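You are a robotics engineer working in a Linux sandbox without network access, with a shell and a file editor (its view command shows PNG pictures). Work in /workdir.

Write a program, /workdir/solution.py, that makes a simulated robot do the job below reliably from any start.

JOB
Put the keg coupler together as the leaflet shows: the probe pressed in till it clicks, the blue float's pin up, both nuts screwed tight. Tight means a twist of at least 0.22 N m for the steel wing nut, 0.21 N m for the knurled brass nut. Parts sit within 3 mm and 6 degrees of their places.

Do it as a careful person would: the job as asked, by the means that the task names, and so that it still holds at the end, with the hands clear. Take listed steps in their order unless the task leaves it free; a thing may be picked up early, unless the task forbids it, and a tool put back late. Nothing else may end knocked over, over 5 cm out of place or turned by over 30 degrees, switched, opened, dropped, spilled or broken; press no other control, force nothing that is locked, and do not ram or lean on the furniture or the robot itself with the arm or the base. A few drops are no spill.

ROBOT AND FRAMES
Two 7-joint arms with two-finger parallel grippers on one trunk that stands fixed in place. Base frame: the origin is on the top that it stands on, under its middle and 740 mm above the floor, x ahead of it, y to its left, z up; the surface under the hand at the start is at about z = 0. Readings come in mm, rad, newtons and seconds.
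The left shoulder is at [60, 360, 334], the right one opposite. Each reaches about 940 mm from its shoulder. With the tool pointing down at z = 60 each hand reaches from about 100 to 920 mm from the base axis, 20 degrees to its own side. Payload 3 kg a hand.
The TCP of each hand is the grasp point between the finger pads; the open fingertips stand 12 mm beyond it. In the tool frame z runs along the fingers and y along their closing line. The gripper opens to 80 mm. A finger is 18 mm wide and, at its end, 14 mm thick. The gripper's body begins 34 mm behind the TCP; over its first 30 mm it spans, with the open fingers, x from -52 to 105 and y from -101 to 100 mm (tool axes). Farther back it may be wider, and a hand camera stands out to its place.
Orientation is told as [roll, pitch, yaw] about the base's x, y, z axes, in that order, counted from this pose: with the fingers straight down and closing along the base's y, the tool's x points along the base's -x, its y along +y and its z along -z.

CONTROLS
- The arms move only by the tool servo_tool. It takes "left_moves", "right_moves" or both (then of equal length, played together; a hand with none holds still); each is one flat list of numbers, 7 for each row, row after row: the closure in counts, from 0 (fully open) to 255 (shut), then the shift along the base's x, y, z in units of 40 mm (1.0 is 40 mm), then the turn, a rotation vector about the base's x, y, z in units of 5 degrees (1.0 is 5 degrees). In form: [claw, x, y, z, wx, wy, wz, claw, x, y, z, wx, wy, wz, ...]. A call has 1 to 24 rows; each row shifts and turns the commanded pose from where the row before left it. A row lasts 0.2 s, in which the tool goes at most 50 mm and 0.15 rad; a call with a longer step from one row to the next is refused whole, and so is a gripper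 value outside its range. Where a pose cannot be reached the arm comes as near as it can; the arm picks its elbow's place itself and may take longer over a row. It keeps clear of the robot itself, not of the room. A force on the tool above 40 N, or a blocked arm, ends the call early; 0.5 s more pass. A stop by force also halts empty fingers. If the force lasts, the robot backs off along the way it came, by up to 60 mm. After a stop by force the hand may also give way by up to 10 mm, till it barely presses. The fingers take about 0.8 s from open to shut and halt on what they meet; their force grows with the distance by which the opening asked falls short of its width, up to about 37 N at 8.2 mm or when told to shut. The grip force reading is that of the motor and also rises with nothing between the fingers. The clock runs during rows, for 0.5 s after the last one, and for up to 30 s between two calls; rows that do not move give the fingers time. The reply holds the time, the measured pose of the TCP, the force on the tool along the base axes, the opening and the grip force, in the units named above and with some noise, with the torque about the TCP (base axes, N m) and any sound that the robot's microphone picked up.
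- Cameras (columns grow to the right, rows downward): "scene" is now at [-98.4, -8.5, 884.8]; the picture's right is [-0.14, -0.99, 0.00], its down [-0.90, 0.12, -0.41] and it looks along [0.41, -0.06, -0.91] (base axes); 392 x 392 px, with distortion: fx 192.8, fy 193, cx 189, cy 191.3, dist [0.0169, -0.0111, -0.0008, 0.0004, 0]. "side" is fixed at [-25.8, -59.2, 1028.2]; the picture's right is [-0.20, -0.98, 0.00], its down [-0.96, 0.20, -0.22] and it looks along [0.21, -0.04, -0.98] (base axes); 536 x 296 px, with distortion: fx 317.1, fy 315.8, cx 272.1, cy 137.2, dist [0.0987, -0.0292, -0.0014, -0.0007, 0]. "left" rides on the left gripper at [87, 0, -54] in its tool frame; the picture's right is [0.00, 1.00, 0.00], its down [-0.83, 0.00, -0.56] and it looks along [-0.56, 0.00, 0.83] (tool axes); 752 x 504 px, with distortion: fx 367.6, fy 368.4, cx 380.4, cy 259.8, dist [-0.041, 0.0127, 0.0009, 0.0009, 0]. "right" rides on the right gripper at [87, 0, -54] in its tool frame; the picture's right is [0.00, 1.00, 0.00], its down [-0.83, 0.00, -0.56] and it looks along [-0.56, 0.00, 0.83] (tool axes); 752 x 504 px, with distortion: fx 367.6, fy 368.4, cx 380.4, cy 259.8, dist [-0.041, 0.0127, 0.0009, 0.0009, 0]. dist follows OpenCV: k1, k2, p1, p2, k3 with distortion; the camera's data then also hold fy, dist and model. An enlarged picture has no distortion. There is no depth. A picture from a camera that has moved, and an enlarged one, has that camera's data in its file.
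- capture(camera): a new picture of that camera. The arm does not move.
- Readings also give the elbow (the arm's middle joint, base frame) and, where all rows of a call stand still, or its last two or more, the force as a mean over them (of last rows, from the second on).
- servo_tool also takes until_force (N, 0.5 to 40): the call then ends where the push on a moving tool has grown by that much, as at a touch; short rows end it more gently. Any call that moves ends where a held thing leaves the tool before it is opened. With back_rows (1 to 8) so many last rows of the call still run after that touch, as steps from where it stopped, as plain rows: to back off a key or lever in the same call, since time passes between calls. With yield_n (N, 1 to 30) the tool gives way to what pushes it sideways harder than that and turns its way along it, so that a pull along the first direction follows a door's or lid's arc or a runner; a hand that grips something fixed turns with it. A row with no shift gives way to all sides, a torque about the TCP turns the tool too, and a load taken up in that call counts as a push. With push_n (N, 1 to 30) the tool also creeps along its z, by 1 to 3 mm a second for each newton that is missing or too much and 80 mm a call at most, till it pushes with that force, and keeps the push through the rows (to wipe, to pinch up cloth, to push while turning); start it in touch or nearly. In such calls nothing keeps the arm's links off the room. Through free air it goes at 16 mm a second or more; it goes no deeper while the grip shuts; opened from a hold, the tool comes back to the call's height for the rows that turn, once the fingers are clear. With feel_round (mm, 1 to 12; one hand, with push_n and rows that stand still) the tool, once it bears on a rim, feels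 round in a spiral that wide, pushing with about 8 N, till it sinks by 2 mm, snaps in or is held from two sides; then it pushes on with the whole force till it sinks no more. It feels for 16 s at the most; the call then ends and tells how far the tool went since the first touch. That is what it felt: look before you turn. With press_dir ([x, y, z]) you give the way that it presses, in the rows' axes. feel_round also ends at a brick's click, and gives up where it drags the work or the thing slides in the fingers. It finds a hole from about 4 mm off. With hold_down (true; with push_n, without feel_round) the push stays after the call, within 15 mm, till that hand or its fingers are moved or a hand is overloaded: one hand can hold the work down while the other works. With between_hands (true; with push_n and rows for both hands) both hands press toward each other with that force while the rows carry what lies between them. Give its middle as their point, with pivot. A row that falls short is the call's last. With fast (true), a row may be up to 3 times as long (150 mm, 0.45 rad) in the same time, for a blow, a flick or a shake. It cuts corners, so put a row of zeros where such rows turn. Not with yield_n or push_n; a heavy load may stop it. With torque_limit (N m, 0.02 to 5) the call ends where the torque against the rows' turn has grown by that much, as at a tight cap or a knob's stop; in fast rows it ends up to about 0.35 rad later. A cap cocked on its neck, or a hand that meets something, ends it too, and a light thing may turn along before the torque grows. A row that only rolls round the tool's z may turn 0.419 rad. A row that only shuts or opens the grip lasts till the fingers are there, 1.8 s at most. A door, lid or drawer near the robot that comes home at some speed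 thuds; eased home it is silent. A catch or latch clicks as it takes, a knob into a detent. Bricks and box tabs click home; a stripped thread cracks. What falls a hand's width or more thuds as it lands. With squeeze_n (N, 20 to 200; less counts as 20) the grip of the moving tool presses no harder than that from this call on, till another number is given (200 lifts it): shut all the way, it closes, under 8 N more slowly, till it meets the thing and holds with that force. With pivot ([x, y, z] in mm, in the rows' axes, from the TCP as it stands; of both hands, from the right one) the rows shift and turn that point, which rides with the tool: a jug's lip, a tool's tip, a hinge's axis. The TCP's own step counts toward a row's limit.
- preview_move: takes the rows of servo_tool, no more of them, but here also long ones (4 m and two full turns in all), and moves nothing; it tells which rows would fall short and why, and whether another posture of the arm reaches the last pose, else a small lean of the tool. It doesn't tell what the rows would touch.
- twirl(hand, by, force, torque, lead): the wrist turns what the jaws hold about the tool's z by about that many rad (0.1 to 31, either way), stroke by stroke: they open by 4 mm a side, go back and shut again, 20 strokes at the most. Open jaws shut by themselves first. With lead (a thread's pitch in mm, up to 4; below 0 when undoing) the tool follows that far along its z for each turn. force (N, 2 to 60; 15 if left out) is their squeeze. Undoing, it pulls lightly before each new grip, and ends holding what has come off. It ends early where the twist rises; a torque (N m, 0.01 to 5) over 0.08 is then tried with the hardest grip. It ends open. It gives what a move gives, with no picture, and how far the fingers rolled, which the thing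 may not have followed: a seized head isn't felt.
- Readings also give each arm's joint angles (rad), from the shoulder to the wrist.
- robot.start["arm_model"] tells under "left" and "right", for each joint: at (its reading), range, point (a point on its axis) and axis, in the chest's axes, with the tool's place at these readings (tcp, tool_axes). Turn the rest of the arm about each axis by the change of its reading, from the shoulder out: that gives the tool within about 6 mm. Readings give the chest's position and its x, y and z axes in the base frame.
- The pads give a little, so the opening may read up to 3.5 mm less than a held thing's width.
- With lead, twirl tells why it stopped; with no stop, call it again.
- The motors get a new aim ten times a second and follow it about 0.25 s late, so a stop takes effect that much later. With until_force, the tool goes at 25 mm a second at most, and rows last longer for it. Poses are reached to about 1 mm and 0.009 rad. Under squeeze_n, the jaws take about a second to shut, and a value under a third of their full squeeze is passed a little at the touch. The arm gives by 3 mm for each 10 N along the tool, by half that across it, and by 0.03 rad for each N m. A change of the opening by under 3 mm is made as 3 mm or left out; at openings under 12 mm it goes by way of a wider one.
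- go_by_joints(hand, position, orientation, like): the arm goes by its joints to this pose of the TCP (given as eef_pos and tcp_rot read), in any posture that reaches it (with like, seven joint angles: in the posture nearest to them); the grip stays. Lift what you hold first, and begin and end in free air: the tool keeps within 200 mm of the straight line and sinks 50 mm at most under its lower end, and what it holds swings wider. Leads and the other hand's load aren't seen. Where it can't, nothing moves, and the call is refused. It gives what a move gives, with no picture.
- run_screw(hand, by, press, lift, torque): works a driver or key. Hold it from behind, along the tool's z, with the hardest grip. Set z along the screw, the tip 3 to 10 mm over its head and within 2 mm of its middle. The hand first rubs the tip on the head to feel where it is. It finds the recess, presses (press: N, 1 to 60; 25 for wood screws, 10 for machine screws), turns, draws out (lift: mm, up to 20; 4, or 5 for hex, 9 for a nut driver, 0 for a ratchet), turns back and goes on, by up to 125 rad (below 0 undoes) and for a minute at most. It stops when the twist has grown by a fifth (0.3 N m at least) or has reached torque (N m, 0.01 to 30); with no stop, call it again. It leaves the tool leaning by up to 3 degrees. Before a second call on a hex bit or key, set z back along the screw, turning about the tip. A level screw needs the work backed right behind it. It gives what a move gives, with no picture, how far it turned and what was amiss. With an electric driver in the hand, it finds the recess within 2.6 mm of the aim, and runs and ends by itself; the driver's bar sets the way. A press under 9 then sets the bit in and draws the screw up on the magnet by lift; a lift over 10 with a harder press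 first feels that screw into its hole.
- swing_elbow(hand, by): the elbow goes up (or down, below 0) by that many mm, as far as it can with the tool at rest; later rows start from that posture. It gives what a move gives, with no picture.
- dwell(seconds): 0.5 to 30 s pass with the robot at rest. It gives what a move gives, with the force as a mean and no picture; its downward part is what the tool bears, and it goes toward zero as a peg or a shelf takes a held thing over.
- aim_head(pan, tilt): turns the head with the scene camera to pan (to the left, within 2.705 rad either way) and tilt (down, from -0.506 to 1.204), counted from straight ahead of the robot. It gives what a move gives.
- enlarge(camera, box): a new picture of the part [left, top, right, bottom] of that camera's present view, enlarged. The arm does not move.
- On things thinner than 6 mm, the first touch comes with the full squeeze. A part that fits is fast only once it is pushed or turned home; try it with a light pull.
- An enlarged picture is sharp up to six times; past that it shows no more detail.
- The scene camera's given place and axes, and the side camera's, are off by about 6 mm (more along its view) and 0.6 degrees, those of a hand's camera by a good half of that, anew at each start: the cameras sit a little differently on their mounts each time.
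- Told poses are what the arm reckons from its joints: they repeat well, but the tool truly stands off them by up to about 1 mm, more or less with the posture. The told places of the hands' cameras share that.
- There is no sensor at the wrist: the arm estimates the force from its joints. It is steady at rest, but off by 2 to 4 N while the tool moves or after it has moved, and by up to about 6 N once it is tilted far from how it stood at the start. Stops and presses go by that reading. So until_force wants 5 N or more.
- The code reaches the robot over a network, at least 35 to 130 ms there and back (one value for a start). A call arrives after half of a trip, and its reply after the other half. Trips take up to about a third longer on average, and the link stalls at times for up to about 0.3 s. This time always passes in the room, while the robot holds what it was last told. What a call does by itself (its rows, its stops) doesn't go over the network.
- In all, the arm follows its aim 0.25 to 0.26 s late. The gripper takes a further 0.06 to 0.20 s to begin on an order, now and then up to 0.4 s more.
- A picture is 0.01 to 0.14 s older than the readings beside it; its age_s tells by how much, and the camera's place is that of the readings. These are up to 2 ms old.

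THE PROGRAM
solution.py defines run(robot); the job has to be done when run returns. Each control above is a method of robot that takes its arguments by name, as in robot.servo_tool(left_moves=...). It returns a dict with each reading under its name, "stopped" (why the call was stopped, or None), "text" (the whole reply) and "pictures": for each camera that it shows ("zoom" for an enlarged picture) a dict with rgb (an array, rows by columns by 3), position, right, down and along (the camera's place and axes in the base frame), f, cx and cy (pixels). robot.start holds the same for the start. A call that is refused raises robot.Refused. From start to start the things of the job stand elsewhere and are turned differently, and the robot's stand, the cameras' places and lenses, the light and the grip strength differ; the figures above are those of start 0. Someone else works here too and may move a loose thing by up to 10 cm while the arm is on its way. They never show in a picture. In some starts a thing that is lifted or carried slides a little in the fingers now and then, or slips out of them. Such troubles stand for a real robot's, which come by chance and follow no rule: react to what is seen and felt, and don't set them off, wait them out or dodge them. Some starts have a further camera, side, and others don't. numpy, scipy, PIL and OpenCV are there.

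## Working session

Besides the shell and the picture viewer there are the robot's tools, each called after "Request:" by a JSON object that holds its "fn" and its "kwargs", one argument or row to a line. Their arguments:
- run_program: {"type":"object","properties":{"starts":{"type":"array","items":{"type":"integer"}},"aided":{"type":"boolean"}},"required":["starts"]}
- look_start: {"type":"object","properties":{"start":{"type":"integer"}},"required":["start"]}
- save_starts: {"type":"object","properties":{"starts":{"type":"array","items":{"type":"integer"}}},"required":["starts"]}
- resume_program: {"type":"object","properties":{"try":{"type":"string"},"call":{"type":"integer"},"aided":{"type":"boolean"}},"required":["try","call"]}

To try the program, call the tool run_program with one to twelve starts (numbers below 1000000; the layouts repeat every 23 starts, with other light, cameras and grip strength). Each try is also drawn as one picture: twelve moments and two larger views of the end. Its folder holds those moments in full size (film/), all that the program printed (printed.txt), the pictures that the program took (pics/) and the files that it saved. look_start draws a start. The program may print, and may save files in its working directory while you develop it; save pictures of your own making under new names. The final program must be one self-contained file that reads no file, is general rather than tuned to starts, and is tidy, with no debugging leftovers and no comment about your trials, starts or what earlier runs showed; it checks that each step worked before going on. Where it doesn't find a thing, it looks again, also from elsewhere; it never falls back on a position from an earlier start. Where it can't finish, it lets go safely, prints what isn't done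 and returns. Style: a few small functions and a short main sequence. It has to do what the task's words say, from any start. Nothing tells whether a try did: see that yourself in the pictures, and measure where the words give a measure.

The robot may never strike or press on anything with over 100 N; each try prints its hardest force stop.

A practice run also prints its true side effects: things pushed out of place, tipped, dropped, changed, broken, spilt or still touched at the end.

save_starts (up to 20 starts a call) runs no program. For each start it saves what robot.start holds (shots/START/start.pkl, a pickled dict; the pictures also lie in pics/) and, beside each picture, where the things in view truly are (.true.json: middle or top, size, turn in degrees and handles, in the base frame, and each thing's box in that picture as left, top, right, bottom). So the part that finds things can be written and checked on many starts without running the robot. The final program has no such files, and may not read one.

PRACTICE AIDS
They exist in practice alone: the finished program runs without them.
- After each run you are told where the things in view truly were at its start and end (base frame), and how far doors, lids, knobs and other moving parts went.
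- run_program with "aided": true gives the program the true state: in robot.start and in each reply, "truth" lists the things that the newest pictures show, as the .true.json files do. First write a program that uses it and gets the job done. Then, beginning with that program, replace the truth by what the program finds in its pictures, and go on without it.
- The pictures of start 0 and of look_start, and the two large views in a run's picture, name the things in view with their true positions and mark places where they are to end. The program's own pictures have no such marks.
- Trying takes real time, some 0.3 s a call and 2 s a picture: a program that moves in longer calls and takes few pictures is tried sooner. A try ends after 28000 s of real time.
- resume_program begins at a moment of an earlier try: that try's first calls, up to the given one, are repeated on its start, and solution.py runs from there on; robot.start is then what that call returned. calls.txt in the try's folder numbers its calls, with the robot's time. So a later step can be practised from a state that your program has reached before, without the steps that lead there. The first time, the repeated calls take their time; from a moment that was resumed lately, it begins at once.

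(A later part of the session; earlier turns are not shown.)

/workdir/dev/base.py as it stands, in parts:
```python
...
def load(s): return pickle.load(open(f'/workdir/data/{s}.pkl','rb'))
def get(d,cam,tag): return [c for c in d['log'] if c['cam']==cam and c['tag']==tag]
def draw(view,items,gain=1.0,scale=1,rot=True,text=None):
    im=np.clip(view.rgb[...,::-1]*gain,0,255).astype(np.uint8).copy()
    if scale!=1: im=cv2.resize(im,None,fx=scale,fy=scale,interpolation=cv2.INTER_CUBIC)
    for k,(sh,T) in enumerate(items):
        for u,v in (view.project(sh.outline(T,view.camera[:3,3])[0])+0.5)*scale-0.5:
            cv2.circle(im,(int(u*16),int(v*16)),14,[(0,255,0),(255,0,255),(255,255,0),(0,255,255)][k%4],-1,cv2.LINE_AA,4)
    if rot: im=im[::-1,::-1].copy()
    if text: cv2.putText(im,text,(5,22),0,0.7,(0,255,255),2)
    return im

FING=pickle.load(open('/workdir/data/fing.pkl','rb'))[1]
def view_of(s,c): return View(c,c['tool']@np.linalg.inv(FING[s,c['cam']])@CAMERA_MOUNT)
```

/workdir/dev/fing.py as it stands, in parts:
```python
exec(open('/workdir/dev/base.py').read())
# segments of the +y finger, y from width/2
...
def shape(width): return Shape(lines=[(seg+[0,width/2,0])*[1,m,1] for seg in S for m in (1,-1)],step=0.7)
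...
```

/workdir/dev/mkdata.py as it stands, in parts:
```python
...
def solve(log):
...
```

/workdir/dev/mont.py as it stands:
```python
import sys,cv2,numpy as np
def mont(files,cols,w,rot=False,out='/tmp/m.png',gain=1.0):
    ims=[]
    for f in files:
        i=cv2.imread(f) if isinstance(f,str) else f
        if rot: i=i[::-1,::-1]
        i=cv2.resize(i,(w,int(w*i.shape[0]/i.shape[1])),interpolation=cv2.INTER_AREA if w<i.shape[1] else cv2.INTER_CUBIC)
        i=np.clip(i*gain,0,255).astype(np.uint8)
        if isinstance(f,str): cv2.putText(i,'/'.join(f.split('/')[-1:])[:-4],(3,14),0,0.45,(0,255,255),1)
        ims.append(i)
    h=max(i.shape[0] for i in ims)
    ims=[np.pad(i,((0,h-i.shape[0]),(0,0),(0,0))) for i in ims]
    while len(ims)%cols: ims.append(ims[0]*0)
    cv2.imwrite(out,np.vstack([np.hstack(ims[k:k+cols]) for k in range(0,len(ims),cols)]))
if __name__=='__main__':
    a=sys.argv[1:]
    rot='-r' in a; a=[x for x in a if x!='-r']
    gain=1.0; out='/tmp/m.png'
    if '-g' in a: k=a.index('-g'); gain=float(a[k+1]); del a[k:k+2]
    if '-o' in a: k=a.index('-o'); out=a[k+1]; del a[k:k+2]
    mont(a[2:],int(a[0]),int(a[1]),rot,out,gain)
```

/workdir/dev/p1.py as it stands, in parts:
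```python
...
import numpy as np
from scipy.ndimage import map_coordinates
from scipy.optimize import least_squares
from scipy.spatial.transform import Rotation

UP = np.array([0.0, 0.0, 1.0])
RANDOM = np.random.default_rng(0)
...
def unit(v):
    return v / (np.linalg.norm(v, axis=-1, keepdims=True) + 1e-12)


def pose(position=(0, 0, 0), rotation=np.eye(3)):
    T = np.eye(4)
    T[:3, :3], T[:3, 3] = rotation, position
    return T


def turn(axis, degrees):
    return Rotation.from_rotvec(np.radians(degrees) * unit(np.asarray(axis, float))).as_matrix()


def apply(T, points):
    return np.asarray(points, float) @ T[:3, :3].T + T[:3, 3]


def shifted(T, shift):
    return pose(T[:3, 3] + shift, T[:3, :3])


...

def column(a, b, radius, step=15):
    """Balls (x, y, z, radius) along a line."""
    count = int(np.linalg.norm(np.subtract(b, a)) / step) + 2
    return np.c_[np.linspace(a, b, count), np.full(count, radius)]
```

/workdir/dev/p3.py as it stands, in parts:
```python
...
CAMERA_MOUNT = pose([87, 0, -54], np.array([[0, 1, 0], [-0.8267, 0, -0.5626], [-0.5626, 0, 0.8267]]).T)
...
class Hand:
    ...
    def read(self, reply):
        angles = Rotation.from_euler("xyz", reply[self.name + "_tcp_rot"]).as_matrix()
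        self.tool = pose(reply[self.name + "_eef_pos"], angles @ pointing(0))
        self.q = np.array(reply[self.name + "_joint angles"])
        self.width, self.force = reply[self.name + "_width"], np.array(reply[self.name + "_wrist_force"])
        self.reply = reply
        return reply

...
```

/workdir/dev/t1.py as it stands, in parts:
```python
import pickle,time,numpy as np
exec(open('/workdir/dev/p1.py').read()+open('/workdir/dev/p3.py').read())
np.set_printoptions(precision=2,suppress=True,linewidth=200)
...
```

View /tmp/m1.png

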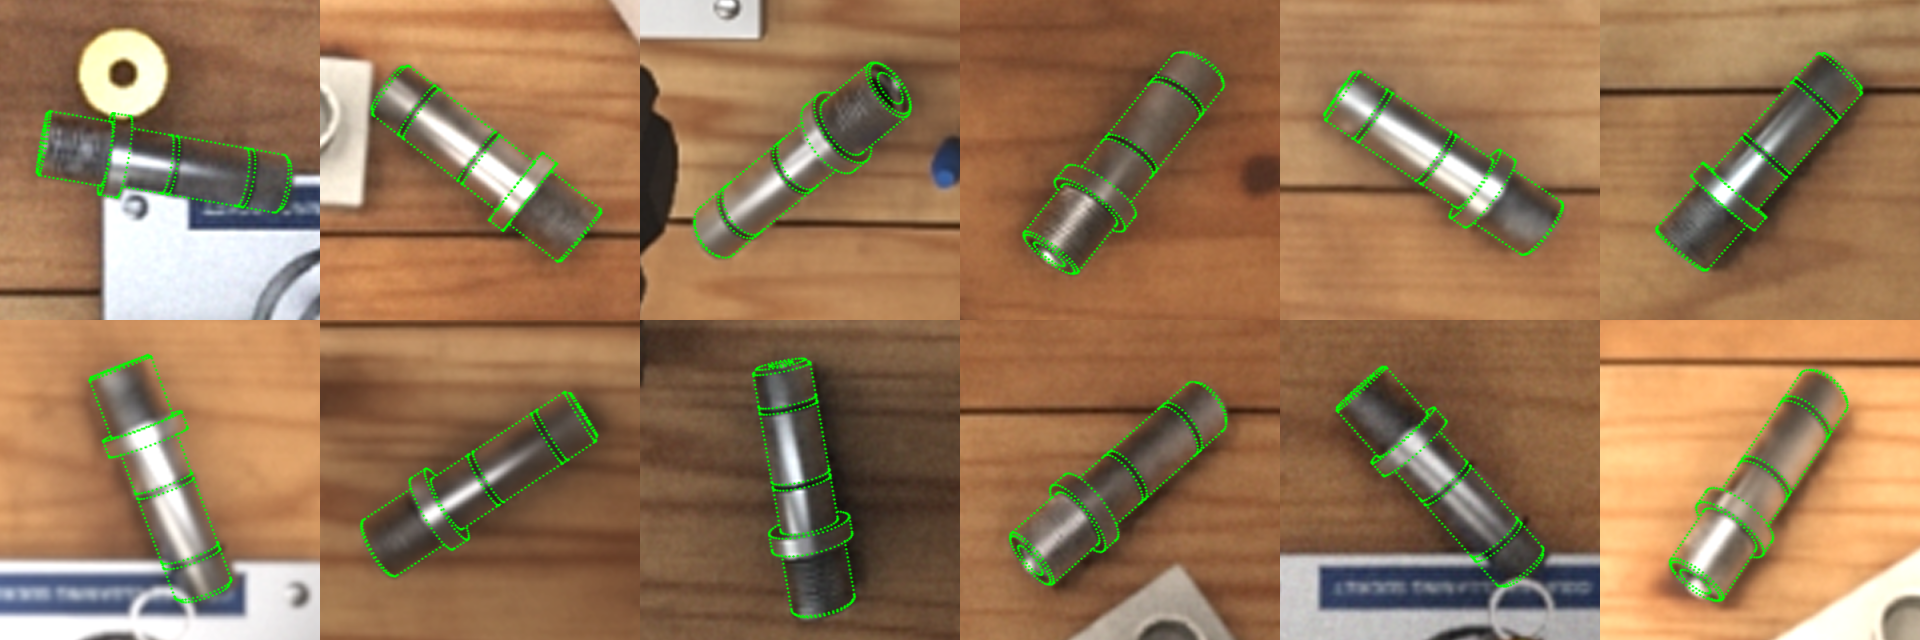

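```bash
cd /workdir; cat > dev/p2.py <<'E'


# ---------------------------------------------------------------- seeing

def edge_map(image):
    """Each pixel's edge as a vector at twice the edge's angle, and its strength."""
    gx, gy = (cv2.Scharr(image, -1, dx, 1 - dx) / 32 for dx in (1, 0))
    xx, yy, xy = (cv2.transform(a * b, np.full((1, 3), 1 / 3)) for a, b in ((gx, gx), (gy, gy), (gx, gy)))
    strength = np.sqrt(xx + yy) + 1e-6
    return np.dstack([(xx - yy) / strength, 2 * xy / strength]), strength


def likeness(logs, colour):
    """How near log colours come to a colour: red over green, green over blue, and a tolerance."""
    red, green, blue = np.moveaxis(logs, -1, 0)
    return np.exp(((red - green - colour[0]) ** 2 + (green - blue - colour[1]) ** 2) / (-2 * colour[2] ** 2))


class View:
    """A picture with its camera and its edges; what lies behind the covers (boxes' corners) is left out."""

    def __init__(self, picture, camera, covers=()):
        K = np.array([[picture["f"], 0, picture["cx"]], [0, picture.get("fy", picture["f"]), picture["cy"]], [0, 0, 1]])
        rgb = cv2.undistort(picture["rgb"], K, np.array(picture.get("dist", [0] * 5), float))
        self.eye, self.matrix = camera[:3, 3], K @ np.linalg.inv(camera)[:3]
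        self.logs = cv2.GaussianBlur(np.log(rgb.astype(np.float32) + 20), (0, 0), 0.7)
        self.edges, strength = edge_map(self.logs)
        self.faint = 1.5 * np.median(strength) + 0.004
        self.open = np.pad(np.ones(np.subtract(strength.shape, 10), np.float32), 5)
        for corners in covers:
            cv2.fillConvexPoly(self.open, cv2.convexHull(np.int32(self.project(corners))), 0)

    def project(self, points):
        scaled = points @ self.matrix[:, :3].T + self.matrix[:, 3]
        return scaled[..., :2] / np.maximum(scaled[..., 2:], 1)

    def sample(self, image, points):
        return cv2.remap(image, self.project(points).astype(np.float32), None, cv2.INTER_LINEAR)

    def shows(self, points):
        return self.sample(self.open, points[None])[0] > 0.5

    def nearest_edges(self, points, tangents, reach):
        """For points on lines: the direction across, how far along it an edge lies, and how clear that is."""
        normals, pixels = unit(np.cross(tangents, points - self.eye)), self.project(points)
        tx, ty = unit(self.project(points + tangents / 10) - pixels).T
        size = 0.1 / (np.abs(((self.project(points + normals / 10) - pixels) * np.c_[-ty, tx]).sum(1)) + 1e-6)
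        spread = max(reach / np.median(size), 1.0)
        steps = np.arange(-int(2 * spread) - 2, int(2 * spread) + 3)
        edges = self.sample(self.edges, points[:, None] + np.outer(size, steps)[..., None] * normals[:, None])
        profile = (edges * np.c_[ty * ty - tx * tx, -2 * tx * ty][:, None]).sum(2)
        before, here, after = profile[:, :-2], profile[:, 1:-1], profile[:, 2:]
        clear = (here > np.maximum(np.maximum(before, after), 0)) * here ** 2 / (here ** 2 + self.faint ** 2)
        place = steps[1:-1] + np.clip((after - before) / (4 * here - 2 * before - 2 * after + 1e-9), -1, 1)
        clear *= np.exp(-(place / spread) ** 2 / 2)
        best = np.arange(len(points)), (clear * np.abs(here) ** 0.2).argmax(1)
        return normals, place[best] * size, clear[best]


class Shape:
    """A turned body, given by its profile of (radius, height) points, with further rings and lines on it."""

    def __init__(self, profile=((0, 0), (0, 1)), rings=(), lines=(), colour=None, core=None, step=0.8):
        profile, self.colour, self.round = np.array(profile, float), colour, not len(lines)
        self.radius, self.length = profile.max(0)
        inside = np.zeros((int(self.length * 10) + 20, int(self.radius * 10) + 10), np.uint8)
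        cv2.fillPoly(inside, [np.int32(np.round(profile * 10) + [0, 10])], 1)
        self.inside = cv2.erode(inside, np.ones((5, 5))) > 0
        sides = np.diff(profile, axis=0)
        bends = (unit(sides) * np.roll(unit(sides), 1, axis=0)).sum(1) < 0.9
        edges = []
        for radius, height in [*profile[:-1][bends & (profile[:-1, 0] > 0)], *rings]:
            out = spokes(np.linspace(0, 2 * np.pi, 8 + int(5 * radius / step), endpoint=False))
            edges.append(np.stack([out * radius + height * UP, np.cross(UP, out)], 1))
        for line in lines:
            for a, b in zip(np.array(line[:-1], float), np.array(line[1:], float)):
                edges.append([[point, unit(b - a)] for point in dotted(a, b, step)])
        self.edges = np.concatenate(edges)
        self.flanks = np.array([[*point, side[0] / side[1]] for corner, side in zip(profile, sides)
                                if side[1] > 0.5 and corner[0] > 0
                                for point in dotted(corner, corner + side, step)]).reshape(-1, 3)
        if core is None and colour:
            z, r = RANDOM.permutation(np.argwhere(self.inside))[:40].T / 10
            core = spokes(np.arange(40) * 2.4) * r[:, None] + np.outer(z - 1, UP)
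        self.core = core

    def middle(self, T):
        return apply(T, self.length / 2 * UP)

    def outline(self, T, eye):
        """The points and directions of the edges that an eye sees of this shape at pose T."""
        eye, (r, z, slope), edges = (eye - T[:3, 3]) @ T[:3, :3], self.flanks.T, [self.edges]
        cosine = (r + slope * (eye[2] - z)) / (np.hypot(*eye[:2]) + 1e-6)
        for side in (-1, 1):
            out = spokes(np.arctan2(eye[1], eye[0]) + side * np.arccos(np.clip(cosine, -1, 1)))
            limb = np.stack([out * r[:, None] + np.outer(z, UP), unit(out * slope[:, None] + UP)], 1)
            edges.append(limb[np.abs(cosine) < 1])
        points, tangents = np.concatenate(edges).transpose(1, 0, 2)
        ways = np.arange(0.7, self.length + 2 * self.radius, 0.7 + self.length / 50)
        rays = points[:, None] + unit(eye - points)[:, None] * ways[:, None]
        rows = np.clip(rays[..., 2] * 10 + 10.5, 0, len(self.inside) - 1).astype(int)
        columns = np.minimum(np.hypot(rays[..., 0], rays[..., 1]) * 10 + 0.5, self.inside.shape[1] - 1).astype(int)
        seen = ~self.inside[rows, columns].any(1)
        return apply(T, points[seen]), tangents[seen] @ T[:3, :3].T

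    def painted(self, T, views):
        """How much of the shape at pose T shows its colour."""
        core = apply(T, self.core)
        marks = [likeness(view.sample(view.logs, core[None])[0], self.colour)[view.shows(core)] for view in views]
        return np.concatenate([[0], *marks]).mean()


def fit(shape, T, views, freedom, reach=1.5):
    """Moves the pose till the outline lies on the views' edges; also tells which share of it then does.

    Each row of freedom is a shift and a turn about the shape's middle by which the pose may be off.
    """
    freedom, moved, share = np.array(freedom, float), np.zeros(len(freedom)), 0.0
    for reach in np.geomspace(reach, 0.1, 9):
        middle, found = shape.middle(T), [np.zeros((0, 8))]
        for view in views:
            points, tangents = shape.outline(T, view.eye)
            shown = view.shows(points)
            if shown.any():
                normals, offsets, clear = view.nearest_edges(points[shown], tangents[shown], reach)
                found.append(np.c_[normals, np.cross(points[shown] - middle, normals), offsets, clear])
        found = np.vstack(found)
        if len(found) < 12:
            return T, 0.0
        J, offsets, clear, step = found[:, :6] @ freedom.T, found[:, 6], found[:, 7], 0 * moved
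        noise = np.median(np.abs(offsets[clear >= np.median(clear)])) + 0.03
        for scale in (3, 1.5, 1):
            weights = clear / ((scale * noise) ** 2 + (offsets - J @ step) ** 2) / 10
            step = np.linalg.solve((J.T * weights) @ J + np.eye(len(step)), (J.T * weights) @ offsets - moved)
        moved, (shift, spin), share = moved + step, (step @ freedom).reshape(2, 3), clear.sum() / (len(clear) + 10)
        T = pose(middle + shift, Rotation.from_rotvec(spin).as_matrix()) @ shifted(T, -middle)
    return T, share


class Overview:
    """Several views laid over each other as seen from above, level by level."""

    def __init__(self, views, low, high, step=1.5):
        self.views, self.low, self.step, self.levels = views, low, step, {}
        self.grid = np.dstack(np.meshgrid(*(np.arange(a, b, step) for a, b in zip(low, high)), [0.0]))

    def level(self, z, colour):
        """The views' mean edges at height z, or their mean likeness to a colour."""
        if (z, colour) not in self.levels:
            total, count = 0, 0.4
            for view in self.views:
                warp = view.matrix @ [[self.step, 0, self.low[0]], [0, self.step, self.low[1]], [0, 0, z], [0, 0, 1]]
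                logs, shown = (cv2.warpPerspective(image, warp, self.grid.shape[1::-1], flags=cv2.WARP_INVERSE_MAP + 1)
                               for image in (view.logs, view.open))
                if colour:
                    marks = likeness(logs, colour)[None]
                else:
                    edges, strength = edge_map(logs)
                    marks = cv2.GaussianBlur(edges / (strength + 0.04)[..., None], (0, 0), 0.7).transpose(2, 0, 1)
                total, count = total + marks * shown, count + shown
            self.levels[z, colour] = np.ascontiguousarray(total / count)
        return self.levels[z, colour]

    def match(self, points, weights, colour=None):
        """The weighted mean of the levels at these points, for each shift of them across the table."""
        total = np.zeros(self.grid.shape[:2], np.float32)
        for (x, y, z), weight in zip(np.round(points / [self.step, self.step, 2]).astype(int), weights.tolist()):
            (rows, to_rows), (columns, to_columns) = (
                [slice(max(d, 0), max(size + min(d, 0), 0)) for d in (shift, -shift)]
                for shift, size in zip((y, x), total.shape))
            for marks, factor in zip(self.level(2 * z, colour), weight):
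                total[to_rows, to_columns] += marks[rows, columns] * factor
        return np.maximum(total, 0) / len(points)

    def guesses(self, shape, rests, count, free=True):
        """The poses at which the shape, in one of its ways to rest, best matches in outline and colour."""
        scores = []
        for T in rests:
            points, tangents = shape.outline(T, 5000 * UP)
            flat = np.flatnonzero(np.abs(tangents[:, 2]) < 0.7)
            chosen = flat[np.linspace(0, len(flat) - 1, 60).astype(int)]
            tx, ty = unit(tangents[chosen, :2]).T
            scores.append(free * (self.match(points[chosen], np.c_[ty * ty - tx * tx, -2 * tx * ty]) + 0.03))
            if shape.colour:
                scores[-1] *= self.match(apply(T, shape.core[:12]), np.ones((12, 1)), shape.colour)
        scores, found, apart = np.array(scores), [], int(5 / self.step)
        for _ in range(count):
            k, y, x = np.unravel_index(scores.argmax(), scores.shape)
            found.append(shifted(rests[k], self.grid[y, x]))
            alike = [T[:3, 2] @ rests[k][:3, 2] > 0.9 for T in rests]
            scores[alike, max(y - apart, 0):y + apart + 1, max(x - apart, 0):x + apart + 1] = -1
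        return found
E
python3 - <<'E'
s=open('/workdir/dev/p1.py').read()
s=s.replace('''def column(''','''def spokes(angles):
    return np.c_[np.cos(angles), np.sin(angles), 0 * angles]


def dotted(a, b, step):
    count = int(np.linalg.norm(b - a) / step) + 1
    return a + (b - a) * (np.arange(count)[:, None] + 0.5) / count


def corners(low_high):
    return np.stack(np.meshgrid(*np.transpose(low_high)), -1).reshape(-1, 3)


def column(''').replace("from scipy.ndimage import map_coordinates\nfrom scipy.optimize import least_squares\n","")
open('/workdir/dev/p1.py','w').write(s)
s=open('/workdir/dev/base.py').read()
s=s.replace("view.rgb[...,::-1]*gain","(np.exp(view.logs)-20)[...,::-1]*gain").replace("view.camera[:3,3]","view.eye")
s=s.replace("def view_of(s,c): return View(c,c['tool']@np.linalg.inv(FING[s,c['cam']])@CAMERA_MOUNT)","def view_of(s,c): return View(c,c['tool']@np.linalg.inv(FING[s,c['cam']])@CAMERA_MOUNT,[apply(c['tool'],k) for k in finger_covers(c['width'])])")
open('/workdir/dev/base.py','w').write(s)
E
cat > dev/p2b.py <<'E'


# ---------------------------------------------------------------- the things

GREY, BLUE, RED, BRASS = (0.06, 0.05, 0.14), (-0.2, -0.33, 0.19), (0.9, 0.08, 0.25), (0.25, 0.65, 0.2)


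def box(x, y, z, middle=(0, 0)):
    return [(middle[0] + x * a, middle[1] + y * b, z) for a, b in ((1, 1), (-1, 1), (-1, -1), (1, -1), (1, 1))]


def circle(radius, centre):
    return spokes(np.linspace(0, 2 * np.pi, 25)) * radius + centre


def finger_covers(width):
    pad = corners([[-9, width / 2, -6.5], [9, width / 2 + 14.5, 11]])
    shank = np.vstack([corners([[-10, 8, -8], [10, 15, -6]]), corners([[-11, 22, -34], [11, 32, -34]])]) + [0, width / 2, 0]
    return [part * [1, side, 1] for part in (pad, shank) for side in (1, -1)]


FINGER_EDGES = np.array([
    [[7, 0.5, 10.3], [7, 7.8, 10.52]], [[8.85, 9.49, 4], [8.85, 9.47, -6]], [[9.05, 14.22, 4], [8.95, 14.37, -6]],
    [[9.27, 17.15, -9.23], [10.4, 24.41, -21.76]], [[7.7, 8.04, -6.65], [-7.8, 8.04, -6.65]],
    [[-9.11, 8.85, -7.95], [-9.6, 12.62, -14.55]], [[-9, 0.42, -5.93], [-9, 7.21, -6.12]],
    [[-8.67, 0.02, -1.5], [-8.7, 0.08, -6]]])
PROBE = Shape([(0, 8), (4, 8), (4, 0), (8.5, 0), (10, 1.5), (10, 56), (14, 56), (14, 62), (11, 62), (11, 83.2),
               (10.2, 84), (6.2, 84), (6.2, 60), (0, 60)], [(10.1, z) for z in (13, 15, 39, 41)], colour=GREY, step=1.5)
FLOAT = Shape([(0, 0), (4.2, 0), (5.6, 1.5), (5.6, 20), (3.2, 23), (3.2, 26), (0, 26)], colour=BLUE)
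SEAL = Shape([(4.5, 0), (9.2, 0), (9.2, 5), (4.5, 5), (4.5, 0)], colour=GREY)
STEEL_TAIL = Shape([(3, 0), (4, 0), (4, 3.5), (9.8, 3.5), (9.8, 6.5), (4.4, 6.5), (4.4, 23), (5, 23), (4.6, 30), (5, 30),
                    (4.6, 37), (5, 37), (4.1, 44), (3, 44), (3, 0)], colour=GREY)
WING_NUT = Shape([(11.5, 0), (15, 0), (15, 16.7), (14.2, 17.5), (5.6, 17.5), (5.6, 15), (11.5, 15), (11.5, 0)],
                 lines=[[(16 * a, 2.2 * b, 17), (22 * a, 2.2 * b, 20), (27 * a, 2.2 * b, 20), (28.5 * a, 2.2 * b, 17.5)]
                        for a in (1, -1) for b in (1, -1)], colour=GREY)
VALVE = Shape([(0, 0), (2.6, 0), (5.8, 7.5), (5.8, 15), (9.5, 15), (9.5, 20), (4.7, 20), (4.5, 15.5), (0, 15.5)], colour=RED)
BRASS_TAIL = Shape([(2.6, 0), (4, 0), (4, 3.5), (9.8, 3.5), (9.8, 6.5), (4, 6.5), (4, 16.5), (4.6, 16.5), (4.2, 23.5),
                    (4.6, 23.5), (4.2, 30.5), (4.6, 30.5), (3.7, 37.5), (2.6, 37.5), (2.6, 0)], colour=BRASS)
BRASS_NUT = Shape([(11.5, 0), (15.5, 0), (15.5, 18.6), (14.6, 19.5), (5.2, 19.5), (5.2, 17), (11.5, 17), (11.5, 0)], colour=BRASS)
COUPLER = Shape([(0, 8), (30, 8), (30, 30), (19, 40), (19, 94.8), (17.8, 96), (11.6, 96), (10.5, 95), (10.5, 60), (0, 60)],
                lines=[box(58, 80, 8, (0, -4)), circle(10.2, (0, -60, 90)), circle(6.8, (0, -60, 90))], colour=GREY,
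                core=np.array(box(45, 65, 8)[:4] * 3), step=2)
HOLDER = Shape(lines=[box(75, 25, 14)], colour=GREY, core=np.array(box(60, 16, 14)[:4] + box(35, 16, 14)[:4] + box(10, 16, 14)[:4]), step=2)
POST = Shape([(0, 0), (21, 0), (21, 300), (0, 300)], lines=[box(34, 35, 0)], step=4)
LEAFLET = Shape(lines=[[(-96, -210, 1), (-96, 210, 1), (0, 210, 265), (0, -210, 265), (-96, -210, 1)]], step=5)
E
cat > /tmp/a.py <<'E'
exec(open('/workdir/dev/base.py').read())
def stand(z,yaws=(0,)): return [pose([0,0,z],turn(UP,a)) for a in yaws]
def lying(sh,tilt,z,n): return [pose([0,0,z],turn(UP,a)@turn([0,1,0],tilt))@pose(-sh.length/2*UP) for a in np.arange(n)*360/n]
P={'steel probe':(PROBE,lying(PROBE,86,14,60)),'blue check float':(FLOAT,stand(0)+lying(FLOAT,90,5.6,18)),'black seal':(SEAL,stand(25)),'steel hose tail':(STEEL_TAIL,stand(21)),
'steel wing nut':(WING_NUT,stand(0,range(0,180,10))),'red gas valve':(VALVE,stand(0)+stand(8)+[pose([0,0,20],turn([1,0,0],180))]),'brass hose tail':(BRASS_TAIL,stand(21)),'knurled brass nut':(BRASS_NUT,stand(0)),
'coupler':(COUPLER,stand(0,range(-12,13,3)))}
F=np.diag([3,3,2,.02,.02,.1])
out={}
for s in map(int,sys.argv[1:]):
    d=load(s); t0=time.time()
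    vs=[view_of(s,c) for c in d['log'] if c['tag'] in('ahead','down')]
    O=Overview(vs,(-20,-430),(580,400),1.5); line=[]; items=[]
    lf=d['truth']['leaflet']; Lp=(O.grid-lf['centre'])@turn(UP,lf['yaw']+90); free=~((Lp[...,0]>-100)&(abs(Lp[...,1])<215))
    for n,(sh,rests) in P.items():
        G=[fit(sh,T,vs,F,2) for T in O.guesses(sh,rests,6,free)]; G=[(T,a,sh.painted(T,vs)) for T,a in G]
        tr=np.array(d['truth'][n]['centre']) if n in d['truth'] else None
        mids=[sh.middle(T) for T,_,_ in G]
        good=[k for k,m in enumerate(mids) if tr is None and k==0 or tr is not None and np.linalg.norm((m-tr)[:2])<4]
        bad=[k for k,m in enumerate(mids) if not good or np.linalg.norm(m-mids[good[0]])>10]
        sc=lambda k:G[k][1]*G[k][2]**0.5
        if good:
            k=max(good,key=sc); out[s,n]=G[k][0]; items.append((sh,G[k][0]))
            line.append('%s#%d %.2f/%.2f%s'%(n.split()[-1][:4],good[0],sc(k),max([sc(j) for j in bad],default=0),'!'*int(sc(k)<max([sc(j) for j in bad],default=0))))
        else: line.append(n.split()[-1][:4]+' MISS')
    print(s,round(time.time()-t0),' '.join(line),out[s,'coupler'][:3,3].round(),flush=True)
E
export OMP_NUM_THREADS=1; (python3 /tmp/a.py $(seq 0 11) > /tmp/o1 & python3 /tmp/a.py $(seq 12 22) > /tmp/o2; wait); cat /tmp/o1 /tmp/o2
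```

```text
0 24 prob MISS floa#2 0.50/0.44 seal#0 0.65/0.40 tail#4 0.53/0.40 nut#0 0.45/0.32 valv#0 0.52/0.39 tail#1 0.45/0.16 nut#0 0.40/0.19 coup#0 0.46/0.27 [329. -51.   0.]
1 25 prob MISS floa#0 0.57/0.34 seal#0 0.68/0.46 tail#4 0.52/0.34 nut#0 0.47/0.32 valv#0 0.66/0.00 tail#0 0.52/0.16 nut#0 0.51/0.17 coup#0 0.55/0.31 [330. -51.  -1.]
2 21 prob MISS floa#2 0.48/0.40 seal#0 0.68/0.55 tail#3 0.57/0.38 nut#1 0.42/0.30 valv#0 0.72/0.23 tail#1 0.40/0.28 nut#0 0.65/0.00 coup#0 0.51/0.00 [329. -52.  -1.]
3 24 prob MISS floa#0 0.44/0.30 seal#0 0.60/0.39 tail#3 0.57/0.41 nut#0 0.49/0.34 valv#0 0.59/0.00 tail#1 0.52/0.30 nut#0 0.51/0.00 coup#0 0.53/0.00 [331. -51.  -1.]
4 25 prob MISS floa#2 0.43/0.37 seal#0 0.69/0.41 tail#5 0.46/0.36 nut#0 0.56/0.29 valv#0 0.63/0.43 tail#0 0.59/0.23 nut#0 0.54/0.22 coup#0 0.52/0.00 [380. -52.   0.]
5 23 prob#1 0.47/0.23 floa#0 0.57/0.42 seal#0 0.73/0.43 tail#3 0.54/0.37 nut#0 0.46/0.34 valv#0 0.69/0.00 tail#0 0.57/0.25 nut#0 0.63/0.22 coup#0 0.50/0.00 [330. -51.  -1.]
6 22 prob MISS floa#0 0.50/0.36 seal#0 0.67/0.40 tail#2 0.40/0.30 nut#0 0.52/0.30 valv#0 0.36/0.30 tail#0 0.42/0.19 nut#0 0.58/0.17 coup#0 0.53/0.00 [330. -52.  -1.]
7 22 prob MISS floa#0 0.57/0.37 seal#0 0.65/0.45 tail#2 0.53/0.42 nut#0 0.50/0.35 valv#0 0.74/0.00 tail#0 0.59/0.21 nut#0 0.55/0.19 coup#0 0.50/0.30 [330. -51.   1.]
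8 21 prob#3 0.39/0.20 floa#2 0.54/0.41 seal#0 0.71/0.41 tail#4 0.53/0.38 nut#0 0.57/0.31 valv#0 0.63/0.27 tail#0 0.59/0.25 nut#0 0.64/0.22 coup#0 0.49/0.00 [331. -51.   0.]
9 23 prob MISS floa#1 0.42/0.34 seal#0 0.73/0.42 tail#3 0.54/0.39 nut#4 0.35/0.30 valv#0 0.67/0.00 tail#1 0.55/0.22 nut#0 0.51/0.17 coup#0 0.51/0.00 [380. -51.  -0.]
10 24 prob MISS floa#0 0.48/0.38 seal#0 0.67/0.38 tail#4 0.55/0.34 nut#0 0.49/0.33 valv#0 0.69/0.41 tail#0 0.59/0.21 nut#0 0.63/0.16 coup#0 0.49/0.20 [329. -51.  -0.]
11 26 prob MISS floa#0 0.48/0.30 seal#0 0.71/0.42 tail MISS nut#0 0.45/0.34 valv#0 0.67/0.00 tail#1 0.45/0.30 nut#0 0.55/0.13 coup#0 0.51/0.25 [331. -51.   0.]
12 25 prob MISS floa#0 0.54/0.33 seal#0 0.75/0.41 tail#5 0.47/0.36 nut#4 0.45/0.36 valv#0 0.70/0.00 tail#0 0.49/0.18 nut#0 0.55/0.22 coup#0 0.53/0.00 [331. -52.  -0.]
13 23 prob MISS floa#0 0.50/0.34 seal#0 0.64/0.42 tail#2 0.52/0.36 nut#0 0.50/0.33 valv#0 0.68/0.00 tail#0 0.48/0.16 nut#0 0.48/0.16 coup#0 0.49/0.00 [380. -51.  -0.]
14 22 prob MISS floa MISS seal#0 0.58/0.34 tail#4 0.50/0.34 nut#0 0.52/0.28 valv#0 0.68/0.68 tail MISS nut#0 0.60/0.15 coup#0 0.44/0.22 [330. -51.   0.]
15 22 prob MISS floa#0 0.51/0.38 seal#0 0.69/0.43 tail#3 0.57/0.40 nut#0 0.49/0.34 valv#0 0.61/0.43 tail#0 0.52/0.23 nut#0 0.61/0.20 coup#0 0.50/0.27 [330. -51.  -1.]
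16 26 prob#1 0.44/0.20 floa#0 0.48/0.32 seal#0 0.66/0.44 tail MISS nut#0 0.50/0.37 valv#0 0.57/0.47 tail#0 0.49/0.20 nut#0 0.52/0.14 coup#0 0.51/0.00 [330. -51.   1.]
17 23 prob MISS floa#3 0.45/0.37 seal#0 0.67/0.45 tail MISS nut#0 0.49/0.34 valv#0 0.55/0.00 tail#1 0.45/0.29 nut#0 0.55/0.13 coup#0 0.46/0.24 [329. -51.  -0.]
18 23 prob MISS floa#0 0.54/0.36 seal#0 0.74/0.49 tail#3 0.54/0.39 nut#4 0.43/0.30 valv#0 0.68/0.47 tail#0 0.53/0.22 nut#0 0.62/0.19 coup#0 0.55/0.00 [331. -52.  -1.]
19 22 prob MISS floa#0 0.48/0.35 seal#0 0.69/0.43 tail MISS nut#0 0.52/0.34 valv#0 0.66/0.00 tail#0 0.46/0.21 nut#0 0.60/0.21 coup#0 0.54/0.00 [331. -51.  -1.]
20 22 prob MISS floa#0 0.45/0.32 seal#0 0.72/0.44 tail MISS nut#0 0.48/0.32 valv#0 0.69/0.00 tail#0 0.51/0.19 nut#0 0.57/0.19 coup#0 0.54/0.00 [330. -51.  -0.]
21 21 prob MISS floa#1 0.51/0.33 seal#0 0.66/0.60 tail#2 0.59/0.39 nut#0 0.51/0.32 valv#0 0.63/0.43 tail#0 0.55/0.19 nut#0 0.62/0.12 coup#0 0.49/0.29 [329. -52.   1.]
22 23 prob#2 0.48/0.30 floa#1 0.48/0.41 seal#0 0.65/0.44 tail#4 0.53/0.31 nut#0 0.39/0.33 valv#0 0.62/0.00 tail#0 0.56/0.21 nut#0 0.53/0.19 coup#0 0.49/0.00 [380. -50.   1.]
```

```bash
cd /workdir; cat > /tmp/c.py <<'E'
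exec(open('/tmp/a.py').read().split('out={}')[0])
PO=pickle.load(open('/workdir/data/poses.pkl','rb')); ims=[]
for s in (1,14):
    d=load(s); vs=[view_of(s,c) for c in d['log'] if c['tag'] in('ahead','down')]
    O=Overview(vs,(-20,-430),(580,400),1.5); items=[]
    lf=d['truth']['leaflet']; Lp=(O.grid-lf['centre'])@turn(UP,lf['yaw']+90); free=~((Lp[...,0]>-100)&(abs(Lp[...,1])<215))
    for n in ('steel probe','steel hose tail','blue check float'):
        sh,rests=P[n]; G=O.guesses(sh,rests,8,free); items.append([(sh,T) for T in G]); print(n,d['truth'][n]['centre'],np.array([sh.middle(T)[:2] for T in G]).round().tolist())
    for v in vs[2:]: ims.append(draw(v,[i for k in zip(*items,items[2]) for i in k],1.2,2))
mont(ims,2,900,out='/tmp/m1.png')
E
OMP_NUM_THREADS=1 python3 /tmp/c.py
```

```text
steel probe [151.0, 245.0, 13.0] [[313.0, 17.0], [132.0, 98.0], [152.0, 161.0], [136.0, 162.0], [133.0, 112.0], [146.0, 161.0], [136.0, 164.0], [313.0, 12.0]]
steel hose tail [195.0, -144.0, 43.0] [[133.0, 82.0], [212.0, -98.0], [330.0, 184.0], [212.0, -91.0], [196.0, -144.0], [344.0, -100.0], [139.0, 130.0], [138.0, 185.0]]
blue check float [332.0, 271.0, 13.0] [[332.0, 270.0], [286.0, -91.0], [282.0, -19.0], [288.0, -19.0], [331.0, 270.0], [280.0, -92.0], [280.0, -100.0], [336.0, 276.0]]
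steel probe [393.0, 141.0, 13.0] [[244.0, 155.0], [332.0, -56.0], [224.0, 216.0], [240.0, 168.0], [313.0, 17.0], [334.0, -63.0], [224.0, 216.0], [342.0, -60.0]]
steel hose tail [214.0, -195.0, 43.0] [[248.0, 138.0], [235.0, 184.0], [248.0, 144.0], [194.0, -150.0], [212.0, -196.0], [344.0, -100.0], [212.0, 36.0], [196.0, -142.0]]
blue check float [317.0, 307.0, 13.0] [[286.0, -19.0], [282.0, -92.0], [288.0, -91.0], [280.0, -19.0], [284.0, -15.0], [280.0, -100.0], [283.0, -94.0], [286.0, -100.0]]
```

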